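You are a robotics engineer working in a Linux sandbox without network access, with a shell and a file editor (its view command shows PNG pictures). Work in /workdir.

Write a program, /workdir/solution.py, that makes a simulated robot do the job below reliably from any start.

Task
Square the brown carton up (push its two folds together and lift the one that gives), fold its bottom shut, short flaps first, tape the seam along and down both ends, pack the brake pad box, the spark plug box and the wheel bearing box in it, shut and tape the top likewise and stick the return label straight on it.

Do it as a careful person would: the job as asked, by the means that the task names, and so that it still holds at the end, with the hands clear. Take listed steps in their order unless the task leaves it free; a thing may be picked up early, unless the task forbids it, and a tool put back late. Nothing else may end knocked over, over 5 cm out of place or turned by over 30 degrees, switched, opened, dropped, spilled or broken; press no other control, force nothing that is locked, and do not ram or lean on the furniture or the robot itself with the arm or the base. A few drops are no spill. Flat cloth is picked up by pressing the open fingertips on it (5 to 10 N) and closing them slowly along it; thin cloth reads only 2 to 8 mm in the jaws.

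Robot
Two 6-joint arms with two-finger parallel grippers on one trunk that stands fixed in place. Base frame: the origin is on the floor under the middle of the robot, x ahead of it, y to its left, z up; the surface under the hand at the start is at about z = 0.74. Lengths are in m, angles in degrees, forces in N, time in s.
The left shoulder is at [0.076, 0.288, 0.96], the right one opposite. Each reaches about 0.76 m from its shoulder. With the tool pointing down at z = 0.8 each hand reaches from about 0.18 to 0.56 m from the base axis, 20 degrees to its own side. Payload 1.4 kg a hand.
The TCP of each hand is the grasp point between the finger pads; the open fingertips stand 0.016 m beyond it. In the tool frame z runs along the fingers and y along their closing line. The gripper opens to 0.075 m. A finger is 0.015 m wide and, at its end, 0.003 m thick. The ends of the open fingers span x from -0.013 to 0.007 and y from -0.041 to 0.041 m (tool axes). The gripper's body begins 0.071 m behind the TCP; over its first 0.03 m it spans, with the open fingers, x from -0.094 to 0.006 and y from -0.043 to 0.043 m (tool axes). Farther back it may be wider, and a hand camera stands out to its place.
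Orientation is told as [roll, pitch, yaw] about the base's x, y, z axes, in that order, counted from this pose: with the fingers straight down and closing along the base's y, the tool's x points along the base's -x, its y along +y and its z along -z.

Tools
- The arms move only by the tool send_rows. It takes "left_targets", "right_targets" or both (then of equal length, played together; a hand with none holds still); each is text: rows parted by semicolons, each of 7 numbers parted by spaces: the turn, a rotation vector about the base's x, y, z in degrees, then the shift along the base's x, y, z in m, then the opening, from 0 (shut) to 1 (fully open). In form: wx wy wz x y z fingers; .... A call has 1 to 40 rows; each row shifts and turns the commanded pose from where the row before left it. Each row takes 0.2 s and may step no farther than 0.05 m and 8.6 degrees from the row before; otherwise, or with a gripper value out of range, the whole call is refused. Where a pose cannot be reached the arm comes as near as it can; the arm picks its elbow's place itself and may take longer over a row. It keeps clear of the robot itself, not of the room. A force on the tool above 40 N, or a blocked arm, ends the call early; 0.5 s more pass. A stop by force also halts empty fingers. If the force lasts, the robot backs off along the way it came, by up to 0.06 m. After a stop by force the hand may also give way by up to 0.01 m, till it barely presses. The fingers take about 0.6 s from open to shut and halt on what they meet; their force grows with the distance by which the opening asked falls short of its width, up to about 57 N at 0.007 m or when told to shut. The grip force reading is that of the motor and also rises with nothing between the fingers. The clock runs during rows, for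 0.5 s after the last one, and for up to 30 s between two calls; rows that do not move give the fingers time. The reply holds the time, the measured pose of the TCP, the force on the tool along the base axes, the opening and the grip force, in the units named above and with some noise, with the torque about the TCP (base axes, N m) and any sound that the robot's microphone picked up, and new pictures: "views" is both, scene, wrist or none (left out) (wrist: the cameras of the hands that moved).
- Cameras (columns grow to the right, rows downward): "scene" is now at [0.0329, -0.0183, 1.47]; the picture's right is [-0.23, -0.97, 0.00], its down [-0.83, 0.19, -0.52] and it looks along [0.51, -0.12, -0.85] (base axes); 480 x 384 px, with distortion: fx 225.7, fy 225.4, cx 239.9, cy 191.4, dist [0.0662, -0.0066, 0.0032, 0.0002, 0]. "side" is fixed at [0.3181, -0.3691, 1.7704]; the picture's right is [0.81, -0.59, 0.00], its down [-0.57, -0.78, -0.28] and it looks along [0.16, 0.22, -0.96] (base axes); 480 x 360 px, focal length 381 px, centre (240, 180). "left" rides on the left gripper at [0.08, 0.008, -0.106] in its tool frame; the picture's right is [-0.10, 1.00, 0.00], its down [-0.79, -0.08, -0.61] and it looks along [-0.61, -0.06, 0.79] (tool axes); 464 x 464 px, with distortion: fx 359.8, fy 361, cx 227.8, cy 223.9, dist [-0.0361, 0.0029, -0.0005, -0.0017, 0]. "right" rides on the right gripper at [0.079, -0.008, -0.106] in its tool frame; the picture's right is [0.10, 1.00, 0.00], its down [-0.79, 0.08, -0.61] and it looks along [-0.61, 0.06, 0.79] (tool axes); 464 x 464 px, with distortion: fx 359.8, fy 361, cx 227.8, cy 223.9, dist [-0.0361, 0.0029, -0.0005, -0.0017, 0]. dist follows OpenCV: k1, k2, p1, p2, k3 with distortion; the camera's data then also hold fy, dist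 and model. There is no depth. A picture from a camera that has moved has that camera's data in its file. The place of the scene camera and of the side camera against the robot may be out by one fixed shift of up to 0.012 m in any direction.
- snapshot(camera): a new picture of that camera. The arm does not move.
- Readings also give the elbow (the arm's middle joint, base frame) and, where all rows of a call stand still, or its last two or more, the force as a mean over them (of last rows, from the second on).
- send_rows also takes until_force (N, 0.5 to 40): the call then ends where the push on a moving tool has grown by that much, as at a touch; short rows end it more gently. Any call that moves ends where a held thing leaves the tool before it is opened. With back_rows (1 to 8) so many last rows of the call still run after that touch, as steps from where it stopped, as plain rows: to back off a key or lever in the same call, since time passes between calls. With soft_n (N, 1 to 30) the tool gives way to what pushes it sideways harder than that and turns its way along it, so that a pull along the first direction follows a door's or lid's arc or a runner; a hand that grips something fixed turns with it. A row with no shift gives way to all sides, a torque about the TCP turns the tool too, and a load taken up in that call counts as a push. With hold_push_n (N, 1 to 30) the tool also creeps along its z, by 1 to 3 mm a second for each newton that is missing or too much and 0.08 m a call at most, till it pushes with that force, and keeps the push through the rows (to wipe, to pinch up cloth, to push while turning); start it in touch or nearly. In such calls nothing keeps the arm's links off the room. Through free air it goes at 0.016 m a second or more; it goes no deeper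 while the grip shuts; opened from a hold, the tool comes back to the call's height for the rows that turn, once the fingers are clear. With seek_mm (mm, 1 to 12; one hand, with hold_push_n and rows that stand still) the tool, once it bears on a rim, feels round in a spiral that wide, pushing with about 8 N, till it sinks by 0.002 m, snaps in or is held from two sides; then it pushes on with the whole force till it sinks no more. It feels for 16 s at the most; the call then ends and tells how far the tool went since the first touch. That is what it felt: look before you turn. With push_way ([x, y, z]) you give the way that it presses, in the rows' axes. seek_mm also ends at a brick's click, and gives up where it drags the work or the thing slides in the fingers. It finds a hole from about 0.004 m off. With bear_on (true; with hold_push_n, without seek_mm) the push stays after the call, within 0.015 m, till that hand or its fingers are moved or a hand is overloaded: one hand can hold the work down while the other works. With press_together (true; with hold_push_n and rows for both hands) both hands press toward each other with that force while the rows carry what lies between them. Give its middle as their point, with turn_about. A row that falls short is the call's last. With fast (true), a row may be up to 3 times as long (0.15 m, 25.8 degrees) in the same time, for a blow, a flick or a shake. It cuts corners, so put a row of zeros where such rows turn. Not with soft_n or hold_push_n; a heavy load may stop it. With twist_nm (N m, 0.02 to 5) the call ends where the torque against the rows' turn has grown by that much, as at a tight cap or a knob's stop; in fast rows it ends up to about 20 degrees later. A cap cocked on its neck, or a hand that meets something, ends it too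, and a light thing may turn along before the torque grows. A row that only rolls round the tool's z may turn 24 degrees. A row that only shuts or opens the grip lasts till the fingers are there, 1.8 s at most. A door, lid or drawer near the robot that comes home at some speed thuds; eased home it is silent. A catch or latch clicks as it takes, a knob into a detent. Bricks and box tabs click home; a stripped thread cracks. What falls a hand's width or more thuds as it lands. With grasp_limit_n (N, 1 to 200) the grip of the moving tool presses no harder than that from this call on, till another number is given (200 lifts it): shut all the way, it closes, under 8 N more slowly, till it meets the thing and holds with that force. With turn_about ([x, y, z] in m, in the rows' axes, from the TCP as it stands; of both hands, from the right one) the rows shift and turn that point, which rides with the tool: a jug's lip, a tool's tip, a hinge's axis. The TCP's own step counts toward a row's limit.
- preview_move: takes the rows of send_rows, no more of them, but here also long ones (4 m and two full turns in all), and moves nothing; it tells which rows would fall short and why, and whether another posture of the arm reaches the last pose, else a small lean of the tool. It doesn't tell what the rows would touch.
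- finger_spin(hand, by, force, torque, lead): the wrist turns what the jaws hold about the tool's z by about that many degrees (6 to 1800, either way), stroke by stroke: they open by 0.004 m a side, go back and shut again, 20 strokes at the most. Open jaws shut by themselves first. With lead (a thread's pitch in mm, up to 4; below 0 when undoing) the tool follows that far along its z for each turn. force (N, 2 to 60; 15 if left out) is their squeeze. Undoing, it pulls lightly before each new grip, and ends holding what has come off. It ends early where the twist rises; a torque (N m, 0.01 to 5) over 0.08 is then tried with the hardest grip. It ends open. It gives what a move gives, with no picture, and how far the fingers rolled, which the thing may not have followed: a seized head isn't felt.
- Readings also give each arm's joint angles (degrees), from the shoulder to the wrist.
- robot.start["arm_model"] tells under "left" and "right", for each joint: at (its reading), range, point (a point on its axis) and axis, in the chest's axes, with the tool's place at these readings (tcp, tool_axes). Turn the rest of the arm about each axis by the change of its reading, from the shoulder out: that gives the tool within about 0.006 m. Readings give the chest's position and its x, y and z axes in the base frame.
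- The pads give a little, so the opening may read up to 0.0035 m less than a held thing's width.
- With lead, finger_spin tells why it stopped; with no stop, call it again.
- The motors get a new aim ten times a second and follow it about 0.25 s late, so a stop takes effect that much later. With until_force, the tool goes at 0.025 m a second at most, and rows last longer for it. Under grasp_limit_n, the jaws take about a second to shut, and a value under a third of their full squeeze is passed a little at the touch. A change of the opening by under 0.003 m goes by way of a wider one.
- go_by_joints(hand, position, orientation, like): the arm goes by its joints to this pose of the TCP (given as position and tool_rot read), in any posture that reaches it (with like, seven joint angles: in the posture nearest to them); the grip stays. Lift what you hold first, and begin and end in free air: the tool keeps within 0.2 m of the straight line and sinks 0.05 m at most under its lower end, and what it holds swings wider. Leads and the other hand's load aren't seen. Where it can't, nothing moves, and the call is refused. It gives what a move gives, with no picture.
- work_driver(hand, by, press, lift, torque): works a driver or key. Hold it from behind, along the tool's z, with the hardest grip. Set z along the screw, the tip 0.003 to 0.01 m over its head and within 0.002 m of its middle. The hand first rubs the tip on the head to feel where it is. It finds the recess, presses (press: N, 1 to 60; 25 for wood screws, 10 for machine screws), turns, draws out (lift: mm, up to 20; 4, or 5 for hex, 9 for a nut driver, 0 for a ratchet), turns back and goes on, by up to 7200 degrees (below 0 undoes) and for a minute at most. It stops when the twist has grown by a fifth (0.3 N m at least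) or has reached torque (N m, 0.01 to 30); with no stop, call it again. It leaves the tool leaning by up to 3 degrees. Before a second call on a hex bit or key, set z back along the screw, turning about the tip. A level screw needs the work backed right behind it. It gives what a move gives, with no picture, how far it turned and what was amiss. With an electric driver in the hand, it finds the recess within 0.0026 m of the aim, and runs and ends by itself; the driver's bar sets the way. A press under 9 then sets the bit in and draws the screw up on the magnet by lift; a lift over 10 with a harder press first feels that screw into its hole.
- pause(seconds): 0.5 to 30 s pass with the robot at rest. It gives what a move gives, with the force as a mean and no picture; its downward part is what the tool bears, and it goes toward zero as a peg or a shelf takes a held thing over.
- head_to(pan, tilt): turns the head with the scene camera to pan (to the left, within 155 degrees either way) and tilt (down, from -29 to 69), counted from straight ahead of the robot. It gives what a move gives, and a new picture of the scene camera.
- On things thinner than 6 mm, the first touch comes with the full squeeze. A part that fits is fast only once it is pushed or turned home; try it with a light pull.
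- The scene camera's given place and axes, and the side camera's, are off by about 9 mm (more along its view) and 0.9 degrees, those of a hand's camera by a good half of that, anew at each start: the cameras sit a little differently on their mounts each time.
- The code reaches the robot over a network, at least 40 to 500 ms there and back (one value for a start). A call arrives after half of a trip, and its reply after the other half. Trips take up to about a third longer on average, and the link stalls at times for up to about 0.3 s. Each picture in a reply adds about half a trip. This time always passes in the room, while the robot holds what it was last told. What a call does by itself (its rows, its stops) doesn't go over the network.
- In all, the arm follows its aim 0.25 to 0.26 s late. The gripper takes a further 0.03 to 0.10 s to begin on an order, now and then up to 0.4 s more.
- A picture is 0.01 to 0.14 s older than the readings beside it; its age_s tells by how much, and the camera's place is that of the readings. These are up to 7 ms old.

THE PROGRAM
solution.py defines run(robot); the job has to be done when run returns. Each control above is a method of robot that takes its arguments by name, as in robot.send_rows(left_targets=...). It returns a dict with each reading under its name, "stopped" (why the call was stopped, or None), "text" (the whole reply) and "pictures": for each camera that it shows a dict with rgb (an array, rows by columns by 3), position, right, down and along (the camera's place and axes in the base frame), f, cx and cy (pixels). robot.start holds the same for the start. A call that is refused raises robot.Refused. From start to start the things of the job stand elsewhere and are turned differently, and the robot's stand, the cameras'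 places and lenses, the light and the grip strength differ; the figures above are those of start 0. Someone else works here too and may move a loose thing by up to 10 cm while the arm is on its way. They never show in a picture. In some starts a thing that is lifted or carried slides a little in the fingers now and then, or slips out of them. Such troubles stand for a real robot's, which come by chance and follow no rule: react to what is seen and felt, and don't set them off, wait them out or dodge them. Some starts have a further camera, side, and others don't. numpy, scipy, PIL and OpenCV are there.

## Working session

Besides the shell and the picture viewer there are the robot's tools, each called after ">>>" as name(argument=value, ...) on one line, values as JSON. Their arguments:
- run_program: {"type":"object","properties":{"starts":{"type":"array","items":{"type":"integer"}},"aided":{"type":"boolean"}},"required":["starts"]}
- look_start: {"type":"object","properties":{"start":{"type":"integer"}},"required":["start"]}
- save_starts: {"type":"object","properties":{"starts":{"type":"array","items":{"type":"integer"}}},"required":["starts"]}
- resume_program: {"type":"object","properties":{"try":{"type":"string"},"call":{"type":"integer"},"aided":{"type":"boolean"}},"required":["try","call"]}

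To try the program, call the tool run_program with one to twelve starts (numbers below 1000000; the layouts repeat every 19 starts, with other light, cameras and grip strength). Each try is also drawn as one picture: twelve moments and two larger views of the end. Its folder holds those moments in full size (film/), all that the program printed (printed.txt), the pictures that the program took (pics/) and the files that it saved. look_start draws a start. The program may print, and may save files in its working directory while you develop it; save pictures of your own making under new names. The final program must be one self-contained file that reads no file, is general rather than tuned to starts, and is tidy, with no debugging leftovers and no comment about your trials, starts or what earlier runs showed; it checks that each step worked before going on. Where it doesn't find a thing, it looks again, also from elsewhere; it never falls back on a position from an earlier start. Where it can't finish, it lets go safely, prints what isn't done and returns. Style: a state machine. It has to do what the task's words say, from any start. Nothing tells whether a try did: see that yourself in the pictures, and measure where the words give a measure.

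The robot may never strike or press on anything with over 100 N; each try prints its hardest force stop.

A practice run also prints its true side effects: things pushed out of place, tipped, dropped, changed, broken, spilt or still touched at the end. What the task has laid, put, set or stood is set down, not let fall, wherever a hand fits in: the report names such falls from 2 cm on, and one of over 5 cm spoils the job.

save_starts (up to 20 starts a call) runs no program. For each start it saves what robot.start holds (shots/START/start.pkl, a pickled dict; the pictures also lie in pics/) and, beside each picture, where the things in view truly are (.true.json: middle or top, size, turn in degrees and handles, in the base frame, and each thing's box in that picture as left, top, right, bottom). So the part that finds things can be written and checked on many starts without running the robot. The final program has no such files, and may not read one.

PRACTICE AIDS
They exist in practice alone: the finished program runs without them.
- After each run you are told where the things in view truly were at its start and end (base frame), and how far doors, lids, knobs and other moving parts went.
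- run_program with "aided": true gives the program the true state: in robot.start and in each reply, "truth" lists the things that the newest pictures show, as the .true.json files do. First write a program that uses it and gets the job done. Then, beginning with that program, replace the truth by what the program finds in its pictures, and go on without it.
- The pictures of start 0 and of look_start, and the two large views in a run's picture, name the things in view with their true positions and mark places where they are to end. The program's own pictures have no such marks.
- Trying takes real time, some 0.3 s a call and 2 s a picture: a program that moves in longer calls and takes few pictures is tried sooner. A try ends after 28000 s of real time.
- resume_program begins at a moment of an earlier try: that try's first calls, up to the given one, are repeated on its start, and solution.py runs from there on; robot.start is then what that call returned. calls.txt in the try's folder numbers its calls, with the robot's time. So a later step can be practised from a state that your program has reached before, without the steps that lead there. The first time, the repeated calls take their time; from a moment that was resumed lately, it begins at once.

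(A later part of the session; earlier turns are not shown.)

```bash
cd /workdir && ls && wc -l src/*.py
```

```text
dev
pics
runs
shots
solution.py
src
start0
v
  190 src/a_geo.py
  214 src/b_body.py
  138 src/c_model.py
  476 src/e_job.py
 1018 total
```

```bash
cd /workdir && cat src/a_geo.py src/b_body.py
```

```text
import math
from collections import namedtuple

import cv2
import numpy as np
from scipy.optimize import least_squares
from scipy.spatial.transform import Rotation

X, Y, Z = np.eye(3)
HANDS = ('left', 'right')
SIDE = {'left': 1, 'right': -1}
OTHER = {'left': 'right', 'right': 'left'}
DOWN = np.diag([-1.0, 1.0, -1.0])
TIP = 0.016


# ---------------------------------------------------------------- geometry

def vec(*values):
    return np.array(values, float)


def unit(v):
    return v / np.linalg.norm(v, axis=-1, keepdims=True)


def turn(degrees):
    """The rotation matrix of a rotation vector given in degrees."""
    return Rotation.from_rotvec(np.radians(degrees)).as_matrix()


def turn_of(R):
    return np.degrees(Rotation.from_matrix(R).as_rotvec())


def yawed(degrees):
    return turn(degrees * Z)


def heading(v):
    return math.degrees(math.atan2(v[1], v[0]))


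def wrap(degrees, period=360.0):
    return (degrees + period / 2) % period - period / 2


def tool(roll, pitch, yaw):
    """The tool's axes (as columns) for an orientation as the robot tells it."""
    return Rotation.from_euler('xyz', [roll, pitch, yaw], degrees=True).as_matrix() @ DOWN


def behind(tip, R):
    """The TCP that puts the fingertips at tip."""
    return tip - TIP * R[..., 2]


Block = namedtuple('Block', 'centre axes half')


def distance_to(points, block):
    """Signed distance of points from a block."""
    d = np.abs((points - block.centre) @ block.axes) - block.half
    return np.linalg.norm(np.maximum(d, 0), axis=-1) + np.minimum(d.max(-1), 0)


def outline(block):
    """Eighty points round a block's middle plane."""
    k = np.linspace(-1, 1, 20)
    rim = np.vstack([np.c_[k, 0 * k + s, 0 * k] for s in (1, -1)] + [np.c_[0 * k + s, k, 0 * k] for s in (1, -1)])
    return block.centre + (rim * block.half) @ block.axes.T


# ---------------------------------------------------------------- the arms

def hand_spheres(opening):
    """Spheres (x, y, z, radius) that cover the gripper, in tool axes. The fingertips come first."""
    gap = 0.0375 * opening
    finger = [(-0.007, 0.001, 0.012, 0.004), (0.002, 0.001, 0.012, 0.004), (-0.017, 0.003, -0.002, 0.005),
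              (0.001, 0.003, -0.002, 0.005), (-0.032, 0.005, -0.018, 0.007), (-0.016, 0.005, -0.018, 0.007),
              (0.0, 0.006, -0.018, 0.007), (-0.048, 0.008, -0.035, 0.009), (-0.025, 0.009, -0.035, 0.01),
              (-0.003, 0.011, -0.035, 0.011), (-0.072, 0.016, -0.058, 0.014), (-0.04, 0.018, -0.057, 0.016),
              (-0.007, 0.02, -0.057, 0.016)]
    spheres = [(x, s * (gap + y), z, r) for x, y, z, r in finger for s in (1, -1)]
    spheres += [(x, y, -0.083, 0.016) for x in (-0.08, -0.044, -0.008) for y in (-0.029, 0, 0.029)]
    spheres += [(-0.044, 0, z, 0.034) for z in (-0.11, -0.14, -0.17)]
    spheres += [(x, 0, -0.117, 0.009) for x in (0.005, 0.02, 0.035, 0.05, 0.065)] + [(0.087, 0, -0.113, 0.021)]
    return np.array(spheres)


class Arm:
    """Closed-form kinematics of one arm, derived from the model that the robot gives.

    Angles (radians): heading, lean of the upper arm, elbow, wrist pitch, wrist swing and wrist roll.
    """
    JOINTS = [0, 1, 3, 4, 5, 6]
    STIFFNESS = vec(80, 80, 80, 12, 12, 12)
    MOST_LEAD = 0.047

    def __init__(self, model, chest):
        at, span, point, axis = (np.array(model[k], float)[self.JOINTS] for k in ('at', 'range', 'point', 'axis'))
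        point, tcp, R = point + chest, np.array(model['tcp']) + chest, np.array(model['tool_axes']).T
        reach = np.linalg.lstsq(np.column_stack([R[:, 2], -axis[4]]), point[4] - point[5], rcond=None)[0][0]
        wrist = point[5] + reach * R[:, 2]
        self.base = vec(point[0][0], point[0][1], point[1][2])
        self.offset = np.linalg.norm(point[1] - self.base)
        self.links = np.linalg.norm([point[2] - point[1], point[3] - point[2], wrist - point[3]], axis=1)
        self.wrist = R.T @ (wrist - tcp)
        q = self.angles(tcp, R)[0]
        sense = np.sign((self.chain(q)[3] * axis).sum(1))
        self.limits = np.sort(q[:, None] + sense[:, None] * np.radians(span - at[:, None]), axis=1)

    def angles(self, p, R):
        """The joint angles for TCP poses, and the length that the arm has to spare there."""
        w = p + R @ self.wrist - self.base
        yaw = np.arctan2(w[..., 1], w[..., 0])
        out = np.stack([np.cos(yaw), np.sin(yaw), 0 * yaw], -1)
        z = R[..., 2]
        swing = np.arcsin(np.clip((z * np.cross(Z, out)).sum(-1), -1, 1))
        pitch = np.arctan2((z * out).sum(-1), -z[..., 2])
        hinge = -out * np.cos(pitch)[..., None] - Z * np.sin(pitch)[..., None]
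        roll = np.arctan2((hinge * R[..., 1]).sum(-1), (hinge * R[..., 0]).sum(-1))
        a, b, c = self.links
        r = np.hypot(w[..., 0], w[..., 1]) - self.offset - c * np.sin(pitch)
        h = w[..., 2] + c * np.cos(pitch)
        far = np.hypot(r, h)
        lean = np.arctan2(r, h) - np.arccos(np.clip((a * a + far * far - b * b) / (2 * a * far), -1, 1))
        elbow = np.pi - np.arccos(np.clip((a * a + b * b - far * far) / (2 * a * b), -1, 1))
        return np.stack([yaw, lean, elbow, np.pi - pitch - lean - elbow, swing, roll], -1), a + b - far

    def room(self, p, R):
        """Degrees left to the nearest joint limit; below zero, the pose is out of reach."""
        q, spare = self.angles(p, R)
        to_limit = np.degrees(np.minimum(q - self.limits[:, 0], self.limits[:, 1] - q)).min(-1)
        return np.minimum(np.minimum(to_limit, spare * 1500), 80 - np.degrees(np.abs(q[..., 4])))

    def eased(self, p, R):
        """The nearest pose that keeps off the limits of the wrist and of the reach; it keeps the place if it can."""
        for _ in range(8):
            q, spare = self.angles(p, R)
            within = np.clip(q, self.limits[:, 0] + 0.04, self.limits[:, 1] - 0.04)
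            if spare < 0.004:
                points = self.chain(q)[2]
                p = p + (0.0045 - spare) * unit(points[1] - points[3])
            elif np.abs(q - within).max() > 0.002:
                R = self.chain(within)[1]
            else:
                break
        return self.chain(within)[:2] if spare >= 0.004 else (p, R)

    def chain(self, q):
        """TCP, tool axes, and a point and the axis of each joint."""
        yaw, lean, elbow, bend, swing, roll = (q[..., i, None] for i in range(6))
        out = np.cos(yaw) * X + np.sin(yaw) * Y
        across = np.cross(Z, out)
        pitch = np.pi - bend - lean - elbow
        shoulder = self.base + self.offset * out
        middle = shoulder + self.links[0] * (np.sin(lean) * out + np.cos(lean) * Z)
        end = middle + self.links[1] * (np.sin(lean + elbow) * out + np.cos(lean + elbow) * Z)
        link = np.sin(pitch) * out - np.cos(pitch) * Z
        wrist = end + self.links[2] * link
        z = np.cos(swing) * link + np.sin(swing) * across
        hinge = -np.cos(pitch) * out - np.sin(pitch) * Z
        x = np.cos(roll) * hinge - np.sin(roll) * np.cross(z, hinge)
        R = np.stack([x, np.cross(z, x), z], -1)
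        points = np.stack([self.base + 0 * out, shoulder, middle, end, wrist, wrist], -2)
        return wrist - R @ self.wrist, R, points, np.stack([Z + 0 * out, across, across, across, -hinge, -z], -2)

    def pushing(self, p, R, loads):
        """The command under which the soft arm rests at (p, R) while it exerts these (point, force) loads.

        The loads are scaled down where the command would lead so far that the arm would count as blocked.
        """
        q = self.angles(p, R)[0]
        _, _, points, axes = self.chain(q)
        give = sum(np.cross(axes, at - points) @ force for at, force in loads) / self.STIFFNESS
        lead = np.linalg.norm(self.chain(q + give)[0] - p) - 0.0036 * np.linalg.norm(sum(force for _, force in loads))
        return self.chain(q + give * self.MOST_LEAD / max(lead, self.MOST_LEAD))[:2]

    def spheres(self, q, carried):
        """Centres and radii of spheres that cover the arm and what is fixed to its tool."""
        p, R, points, axes = self.chain(q)
        _, shoulder, middle, end, wrist, _ = (points[..., i, :] for i in range(6))
        top = axes[..., 4, :]
        links = [wrist + 0.04 * top, wrist + 0.07 * top, end + 0.05 * top, end]
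        links += [middle + k * (end - middle) for k in (0.8, 0.6, 0.4, 0.2, 0.0)]
        links += [shoulder + k * (middle - shoulder) for k in (0.75, 0.5, 0.25, 0.0)]
        on_tool = p[..., None, :] + carried[:, :3] @ np.swapaxes(R, -1, -2)
        radii = np.r_[carried[:, 3], 0.036, 0.036, 0.032, 0.045, [0.043] * 4, 0.06, [0.045] * 3, 0.06]
        return np.concatenate([on_tool, np.stack(links, -2)], -2), radii


class Trouble(Exception):
    """A step did not work."""


class NoWay(Trouble):
    """No collision-free way was found."""


TABLE = 0.74
FIXTURES = [Block(vec(0.5, 0, TABLE - 0.2), np.eye(3), vec(1, 2, 0.2)),
            Block(vec(-0.04, 0, 0.7), np.eye(3), vec(0.2, 0.42, 0.2)),
            Block(vec(-0.04, 0, 1.2), np.eye(3), vec(0.06, 0.05, 0.3))]


class Body:
    """The robot's calls, the commanded poses that persist between them, and moves that keep clear of things."""

    def __init__(self, robot):
        self.robot = robot
        self.reading = robot.start
        self.arms = {h: Arm(robot.start['arm_model'][h], np.array(robot.start['chest position'])) for h in HANDS}
        self.aim = {h: self.pose(h) for h in HANDS}
        self.opening = {h: 1.0 for h in HANDS}
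        self.load = {h: np.zeros((0, 4)) for h in HANDS}
        self.random = np.random.default_rng(0)

    def call(self, name, **arguments):
        try:
            reply = getattr(self.robot, name)(**arguments)
        except self.robot.Refused as refusal:
            raise Trouble('a call was refused: %s' % refusal)
        self.reading = {**self.reading, **reply}
        return reply

    def pose(self, h):
        return np.array(self.reading[h + '_position']), tool(*self.reading[h + '_tool_rot'])

    def force(self, h):
        return np.array(self.reading[h + '_ft_force'])

    def width(self, h):
        return self.reading[h + '_opening']

    def follow(self, paths, step=0.04, swing=8.0, rest=0, **options):
        """Send the hands through lists of poses, side by side. A third entry in a pose sets the opening."""
        paths = {h: [path] if isinstance(path, tuple) else list(path) for h, path in paths.items()}
        rows, aims = {h: [] for h in paths}, {h: [] for h in paths}
        now, opening = dict(self.aim), dict(self.opening)
        for i in range(max(map(len, paths.values()))):
            goals = {h: path[min(i, len(path) - 1)] for h, path in paths.items()}
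            goals = {h: self.arms[h].eased(*goal[:2]) + goal[2:] for h, goal in goals.items()}
            moves = {h: (turn_of(goals[h][1] @ now[h][1].T), goals[h][0] - now[h][0]) for h in paths}
            count = max(1, *(math.ceil(max(np.linalg.norm(w) / swing, np.linalg.norm(d) / step)) for w, d in moves.values()))
            for h, (w, d) in moves.items():
                opening[h] = goals[h][2] if len(goals[h]) > 2 else opening[h]
                rows[h] += [np.r_[w / count, d / count, opening[h]]] * count
                aims[h] += [(now[h][0] + d * k / count, turn(w * k / count) @ now[h][1]) for k in range(1, count + 1)]
                now[h] = goals[h][:2]
        for h in paths:
            rows[h] += [np.r_[np.zeros(6), opening[h]]] * rest
            aims[h] += aims[h][-1:] * rest
        total = len(next(iter(rows.values())))
        for first in range(0, total, 40):
            last = min(first + 40, total)
            text = {h + '_targets': ';'.join(' '.join('%.6f' % v for v in row) for row in rows[h][first:last]) for h in paths}
            reply = self.call('send_rows', views='none', **text, **options)
            cut_short = reply['stopped'] or any('out of reach' in key for key in reply)
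            for h in paths:
                self.aim[h] = self.pose(h) if cut_short else aims[h][last - 1]
                self.opening[h] = rows[h][last - 1][6]
            if cut_short:
                raise Trouble('a move was cut short: %s' % (reply['stopped'] or 'out of reach'))

    def track(self, ways, limit=15.0, gain=0.8, loads=None, **options):
        """Follow poses one by one, adding to each command what the soft arms lagged behind the one before."""
        lag = {h: np.zeros(6) for h in ways[0]} if loads is None else loads
        for way in ways:
            goal = {h: self.arms[h].angles(*way[h][:2])[0] for h in way}
            self.follow({h: (*self.arms[h].chain(goal[h] + lag[h])[:2], *way[h][2:]) for h in way}, **options)
            for h in way:
                lag[h] = lag[h] + gain * (goal[h] - self.arms[h].angles(*self.pose(h))[0])
                lag[h] *= min(1.0, limit / max(np.linalg.norm(self.force(h)), 1.0))
        return lag

    def grip(self, h, opening, **options):
        self.follow({h: (*self.aim[h], opening)}, **options)

    def shift(self, moves, **options):
        self.follow({h: (self.aim[h][0] + d, self.aim[h][1]) for h, d in moves.items()}, **options)

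    def cover(self, h, opening=None):
        return np.vstack([hand_spheres(self.opening[h] if opening is None else opening), self.load[h]])

    def gaps(self, h, q, blocks, opening=None, other=None):
        """For joint angles q, each sphere's gap to the blocks and to the other arm, and the spheres' centres."""
        centres, radii = self.arms[h].spheres(q, self.cover(h, opening))
        gap = np.min([distance_to(centres, block) for block in blocks + FIXTURES], axis=0)
        gap[..., -2:] = 1.0
        if other is not False:
            arm = self.arms[OTHER[h]]
            spots, sizes = arm.spheres(arm.angles(*(other or self.pose(OTHER[h])))[0], self.cover(OTHER[h]))
            large = sizes > 0.0135
            large[:2] = True
            square = (centres ** 2).sum(-1)[..., None] + (spots[large] ** 2).sum(-1) - 2 * centres @ spots[large].T
            gap = np.minimum(gap, (np.sqrt(np.maximum(square, 0)) - sizes[large]).min(-1) - 0.01)
        return gap - radii, centres

    def route(self, h, start, goal, blocks, margin=0.025):
        """Joint angles along a way from start to goal that keeps off the blocks."""
        arm = self.arms[h]
        ends = np.array([arm.angles(*start)[0], arm.angles(*goal)[0]])
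        end_gaps, end_centres = self.gaps(h, ends, blocks)
        low, high = np.minimum(arm.limits[:, 0] + 0.1, ends.min(0)), np.maximum(arm.limits[:, 1] - 0.1, ends.max(0))
        low[2], low[4], high[4] = min(0.4, ends[:, 2].min()), min(-1.3, ends[:, 4].min()), max(1.3, ends[:, 4].max())

        def ways(vias, count):
            knots = np.concatenate([np.tile(ends[0], (len(vias), 1, 1)), vias, np.tile(ends[1], (len(vias), 1, 1))], 1)
            k = np.arange(1, count + 1)[:, None] / count
            return np.concatenate([knots[:, i, None] * (1 - k) + knots[:, i + 1, None] * k for i in range(3)], 1)

        def rate(vias, count=9):
            q = ways(vias, count)
            gap, centres = self.gaps(h, q, blocks)
            near = [end_gaps[i] + 0.25 * np.linalg.norm(centres - end_centres[i], axis=-1) for i in (0, 1)]
            lack = np.maximum(np.minimum(margin, np.minimum(*near)) - gap, 0).max(-1)
            length = np.linalg.norm(np.diff(q, axis=1, prepend=np.tile(ends[0], (len(q), 1, 1))) * [1, 1, 1, .5, .5, .3], axis=-1)
            return length.sum(1) + 150 * lack.max(1) + 300 * lack.mean(1), lack.max(1)

        straight = ends[0] + vec(1 / 3, 2 / 3)[:, None] * (ends[1] - ends[0])
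        best = straight
        if rate(best[None], 16)[1][0] > 0.003:
            lifts = [vec(0, -a, -b, 0, 0, 0) for a in (0.1, 0.3, 0.6) for b in (-0.3, 0, 0.25, 0.5)]
            pool = np.array([base + lift for base in (straight, ends) for lift in lifts] + [straight])
            for spread in (0.4, 0.3, 0.2, 0.15, 0.1, 0.07, 0.05, 0.03):
                pool = np.clip(pool, low, high)
                elite = pool[np.argsort(rate(pool)[0])[:4]]
                best = elite[0]
                if spread < 0.15 and rate(best[None], 16)[1][0] < 0.003:
                    break
                noise = self.random.normal(0, spread, (36, 2, 6)) * (self.random.random((36, 2, 6)) < 0.5)
                pool = np.concatenate([elite, np.repeat(elite, 9, 0) + noise])
            if rate(best[None], 16)[1][0] > 0.7 * margin:
                raise NoWay('no free way for the %s hand' % h)
        return np.vstack([ends[0], ways(best[None], 30)[0]])

    def travel(self, h, goal, blocks, step=0.045, swing=8.0):
        """Take one hand to a pose through free air."""
        p, R = self.arms[h].chain(self.route(h, self.aim[h], goal[:2], blocks))[:2]
        cost = np.maximum(np.linalg.norm(np.diff(p, axis=0), axis=1) / step,
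                          np.linalg.norm(turn_of(R[1:] @ R[:-1].transpose(0, 2, 1)), axis=1) / swing)
        marks, spent = [], 0
        for i, c in enumerate(cost):
            if spent + c > 1:
                marks.append(i)
                spent = 0
            spent += c
        self.follow({h: [(p[i], R[i]) for i in marks] + [goal]}, step=step * 1.02, swing=swing * 1.02)

    def worth(self, h, p, R, scenes, opening=None, others=None, margin=0.015, touching=True):
        """How good each way (first axis) through poses (second axis) is: 1 for ample room, below 0 for none.

        scenes holds the blocks at each pose. Fingers that are touching need less room toward their tips.
        """
        room = self.arms[h].room(p, R).min(-1)
        worth = np.minimum(room / 10, 1.0) - 5 * (room < 2)
        able = np.nonzero(room >= 2)[0]
        for k, blocks in enumerate(scenes if len(able) else []):
            q = self.arms[h].angles(p[able, k], R[able, k])[0]
            gap = self.gaps(h, q, blocks, opening, others[k] if others else False)[0]
            need = np.full(gap.shape[-1], margin)
            if touching:
                gap[:, :4] = 1.0
                need[4:26] = np.minimum(margin, 0.15 * (TIP - hand_spheres(0)[4:26, 2]))
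            worth[able] = np.minimum(worth[able], (gap / need).min(-1))
        return worth

    def bearing(self, h, tip, R, force):
        """The command under which the fingertips rest at tip and exert that force."""
        return self.arms[h].pushing(behind(tip, R), R, [(tip, force)])

    def tip(self, h):
        p, R = self.pose(h)
        return p + TIP * R[:, 2]

    def bring(self, goals, blocks):
        """Take the hands to their poses one after the other, setting the opening first."""
        for order in (list(goals), list(goals)[::-1]):
            try:
                for h in order:
                    if len(goals[h]) > 2 and abs(goals[h][2] - self.opening[h]) > 0.01:
                        self.opening[h] = goals[h][2]
                    if np.linalg.norm(goals[h][0] - self.aim[h][0]) + np.abs(goals[h][1] - self.aim[h][1]).sum() > 1e-3:
                        self.travel(h, goals[h], blocks)
                return
            except NoWay as trouble:
                failure = trouble
        raise failure


def side_by_side(ways):
    """A list of poses for each hand, from a list of moments that each hold a pose for each hand."""
    return {h: [way[h] for way in ways] for h in ways[0]}


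def leaning(toward, tilt, spin=0):
    return leanings([tilt], [toward], [spin])[0]


def leanings(tilts, headings, spins):
    """Tool axes for each tilt from straight down, toward each heading, with each spin about the fingers."""
    grid = np.array(np.meshgrid(headings, tilts, spins, indexing='ij')).reshape(3, -1).T
    return Rotation.from_euler('ZYZ', grid * [1, -1, 1], degrees=True).as_matrix() @ DOWN
```

```bash
cd /workdir && cat src/c_model.py
```

```text
# ---------------------------------------------------------------- the carton

LENGTH, WIDTH, HEIGHT, FLAP, CARD = 0.24, 0.17, 0.101, 0.085, 0.004


class Carton:
    """The squared carton. Its axes run along the seam, across it, and toward the end that is worked on."""

    def __init__(self, centre, axes, flaps=(0, 0, 0, 0), legs=True):
        self.centre, self.axes, self.flaps, self.legs = centre, axes, list(flaps), legs

    def at(self, *local):
        return self.centre + self.axes @ vec(*local)

    def hinge(self, i):
        """Middle of a flap's hinge, the way out from its wall, and half its length; 0 and 1 are the short flaps."""
        sign, long = 1 - 2 * (i % 2), i > 1
        out = sign * self.axes[:, int(long)]
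        middle = self.centre + out * (WIDTH if long else LENGTH) / 2 + self.axes[:, 2] * (HEIGHT / 2 - (0 if long else CARD))
        return middle, out, (LENGTH if long else WIDTH - 2 * CARD) / 2

    def flap_axes(self, i, angle):
        """The way from hinge to edge of a flap that is folded by angle, and the normal of its outer face."""
        out, up, a = self.hinge(i)[1], self.axes[:, 2], math.radians(angle)
        return up * math.cos(a) - out * math.sin(a), out * math.cos(a) + up * math.sin(a)

    def flap_block(self, i, angle):
        middle, _, half = self.hinge(i)
        along, normal = self.flap_axes(i, angle)
        return Block(middle + along * FLAP / 2, np.column_stack([along, normal, np.cross(along, normal)]), vec(FLAP / 2, CARD / 2, half))

    def trunk(self):
        legs = FLAP if self.legs else 0
        return Block(self.at(0, 0, -legs / 2), self.axes, vec(LENGTH + CARD, WIDTH + CARD, HEIGHT + CARD + legs) / 2)

    def walls(self):
        _, _, half = self.trunk()
        depth = self.trunk().centre
        return [Block(depth + s * self.axes[:, k] * (half[k] - CARD / 2), self.axes, np.where(np.arange(3) == k, CARD / 2, half))
                for k in (0, 1) for s in (1, -1)]

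    def blocks(self, hollow=False, without=()):
        flaps = [self.flap_block(i, a) for i, a in enumerate(self.flaps) if i not in without]
        return flaps + (self.walls() if hollow else [self.trunk()])

    def hull(self):
        """One block round all of it."""
        rise = FLAP * math.cos(math.radians(min(min(self.flaps), 90)))
        centre, axes, half = self.trunk()
        return Block(centre + axes[:, 2] * rise / 2, axes, half + Z * rise / 2)

    def moved(self, centre, axes):
        return Carton(centre, axes, self.flaps, self.legs)

    def settled(self, x, y, axes):
        """The carton with these axes, resting on the table at (x, y)."""
        trial = self.moved(vec(x, y, 0), axes)
        centre, _, half = trial.hull()
        return self.moved(vec(x, y, TABLE - centre[2] + np.abs(axes[2]) @ half), axes)

    def way_to(self, goal, count, lift):
        """Poses on the way to goal that stay that far above the table."""
        swing, way = turn_of(goal.axes @ self.axes.T), []
        for k in np.linspace(0, 1, count):
            low = self.settled(*(self.centre + k * (goal.centre - self.centre))[:2], turn(k * swing) @ self.axes)
            way.append(low.moved(low.centre + lift * Z, low.axes))
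        return [self] + way + [goal]

    def touching(self, i, angle, R, radius, station=0.0):
        """Where the fingertips are when fingers with axes R lie against the outer face of a flap."""
        along, normal = self.flap_axes(i, angle)
        outline = (FINGER_OUTLINE - TIP * Z) @ R.T
        standoff = np.where(radius + outline @ along <= FLAP, CARD / 2 - outline @ normal, -1).max()
        return self.hinge(i)[0] + station * self.axes[:, int(i < 2)] + radius * along + standoff * normal

    def end_on(self, i, tilt):
        """Tool axes that lean in over an end wall, with the jaws across the seam."""
        out = self.hinge(i)[1]
        z = -Z * math.cos(math.radians(tilt)) - out * math.sin(math.radians(tilt))
        y = np.cross(out, Z)
        return np.column_stack([np.cross(y, z), y, z])


def finger_outline():
    """Points along the edges of the shut fingers, in tool axes."""
    z, knots = np.linspace(TIP, -0.06, 26), [-TIP, 0.002, 0.018, 0.035, 0.06]
    back = np.interp(-z, knots, [-0.010, -0.021, -0.038, -0.056, -0.086])
    thick = np.interp(-z, knots, [0.003, 0.008, 0.013, 0.021, 0.036])
    return np.vstack([np.column_stack([x + 0 * z, s * k * thick, z]) for x, k in ((back, 0.8), (0.006, 1)) for s in (1, -1)])


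FINGER_OUTLINE = finger_outline()
Blank = namedtuple('Blank', 'fold axes angle')
Blank.__doc__ = """The carton before it is square: the middle of its left fold on the table, axes with x from the right
fold to the left one, and the angle by which its narrow walls have risen."""


def blank_block(blank):
    lean, rise = WIDTH * math.cos(math.radians(blank.angle)), WIDTH * math.sin(math.radians(blank.angle)) + 0.008
    left, right = max(0, -lean), -LENGTH - max(0, lean)
    return Block(blank.fold + blank.axes @ vec((left + right) / 2, 0, rise / 2), blank.axes, vec(left - right, HEIGHT + 2 * FLAP, rise) / 2)


# ---------------------------------------------------------------- the tape gun

ROLLER, GUN_MIDDLE, GUN_WEIGHT = vec(0.105, -0.058, 0), vec(-0.0365, -0.0085, 0), 3.6
GUN_SPHERES = np.array([(0.03 * math.cos(a), 0.03 * math.sin(a), 0, 0.033) for a in np.arange(6) * math.pi / 3]
                       + [(0.105, -0.058, w, 0.013) for w in (-0.015, 0.015)] + [(0.07, -0.035, 0, 0.028)]
                       + [(u, -0.0255, 0, 0.017) for u in (-0.12, -0.145, -0.172)])


def compose(a, b):
    return a[0] + a[1] @ b[0], a[1] @ b[1]


def invert(a):
    return -a[1].T @ a[0], a[1].T


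def gun_blocks(gun):
    """A gun's pose is its hub, and axes with x from the handle to the head and z along the hub."""
    return [Block(gun[0] + gun[1] @ vec(0.03, -0.005, 0), gun[1], vec(0.087, 0.062, 0.029)),
            Block(gun[0] + gun[1] @ vec(-0.125, -0.0255, 0), gun[1], vec(0.063, 0.011, 0.017))]


def gun_grasp(pitch, backward):
    """The tool's pose in the gun's axes."""
    return vec(-0.09, -0.0255, -0.004), tool(0, -pitch, 0) @ yawed(180 * backward)


def gun_rolling(roller, way, lean):
    """The gun upright on its roller, its handle leaning by that many degrees along the way."""
    along = -Z * math.cos(math.radians(lean)) - way * math.sin(math.radians(lean))
    hub = np.cross(Z, way)
    axes = np.column_stack([along, np.cross(hub, along), hub])
    return roller - axes @ ROLLER, axes
```

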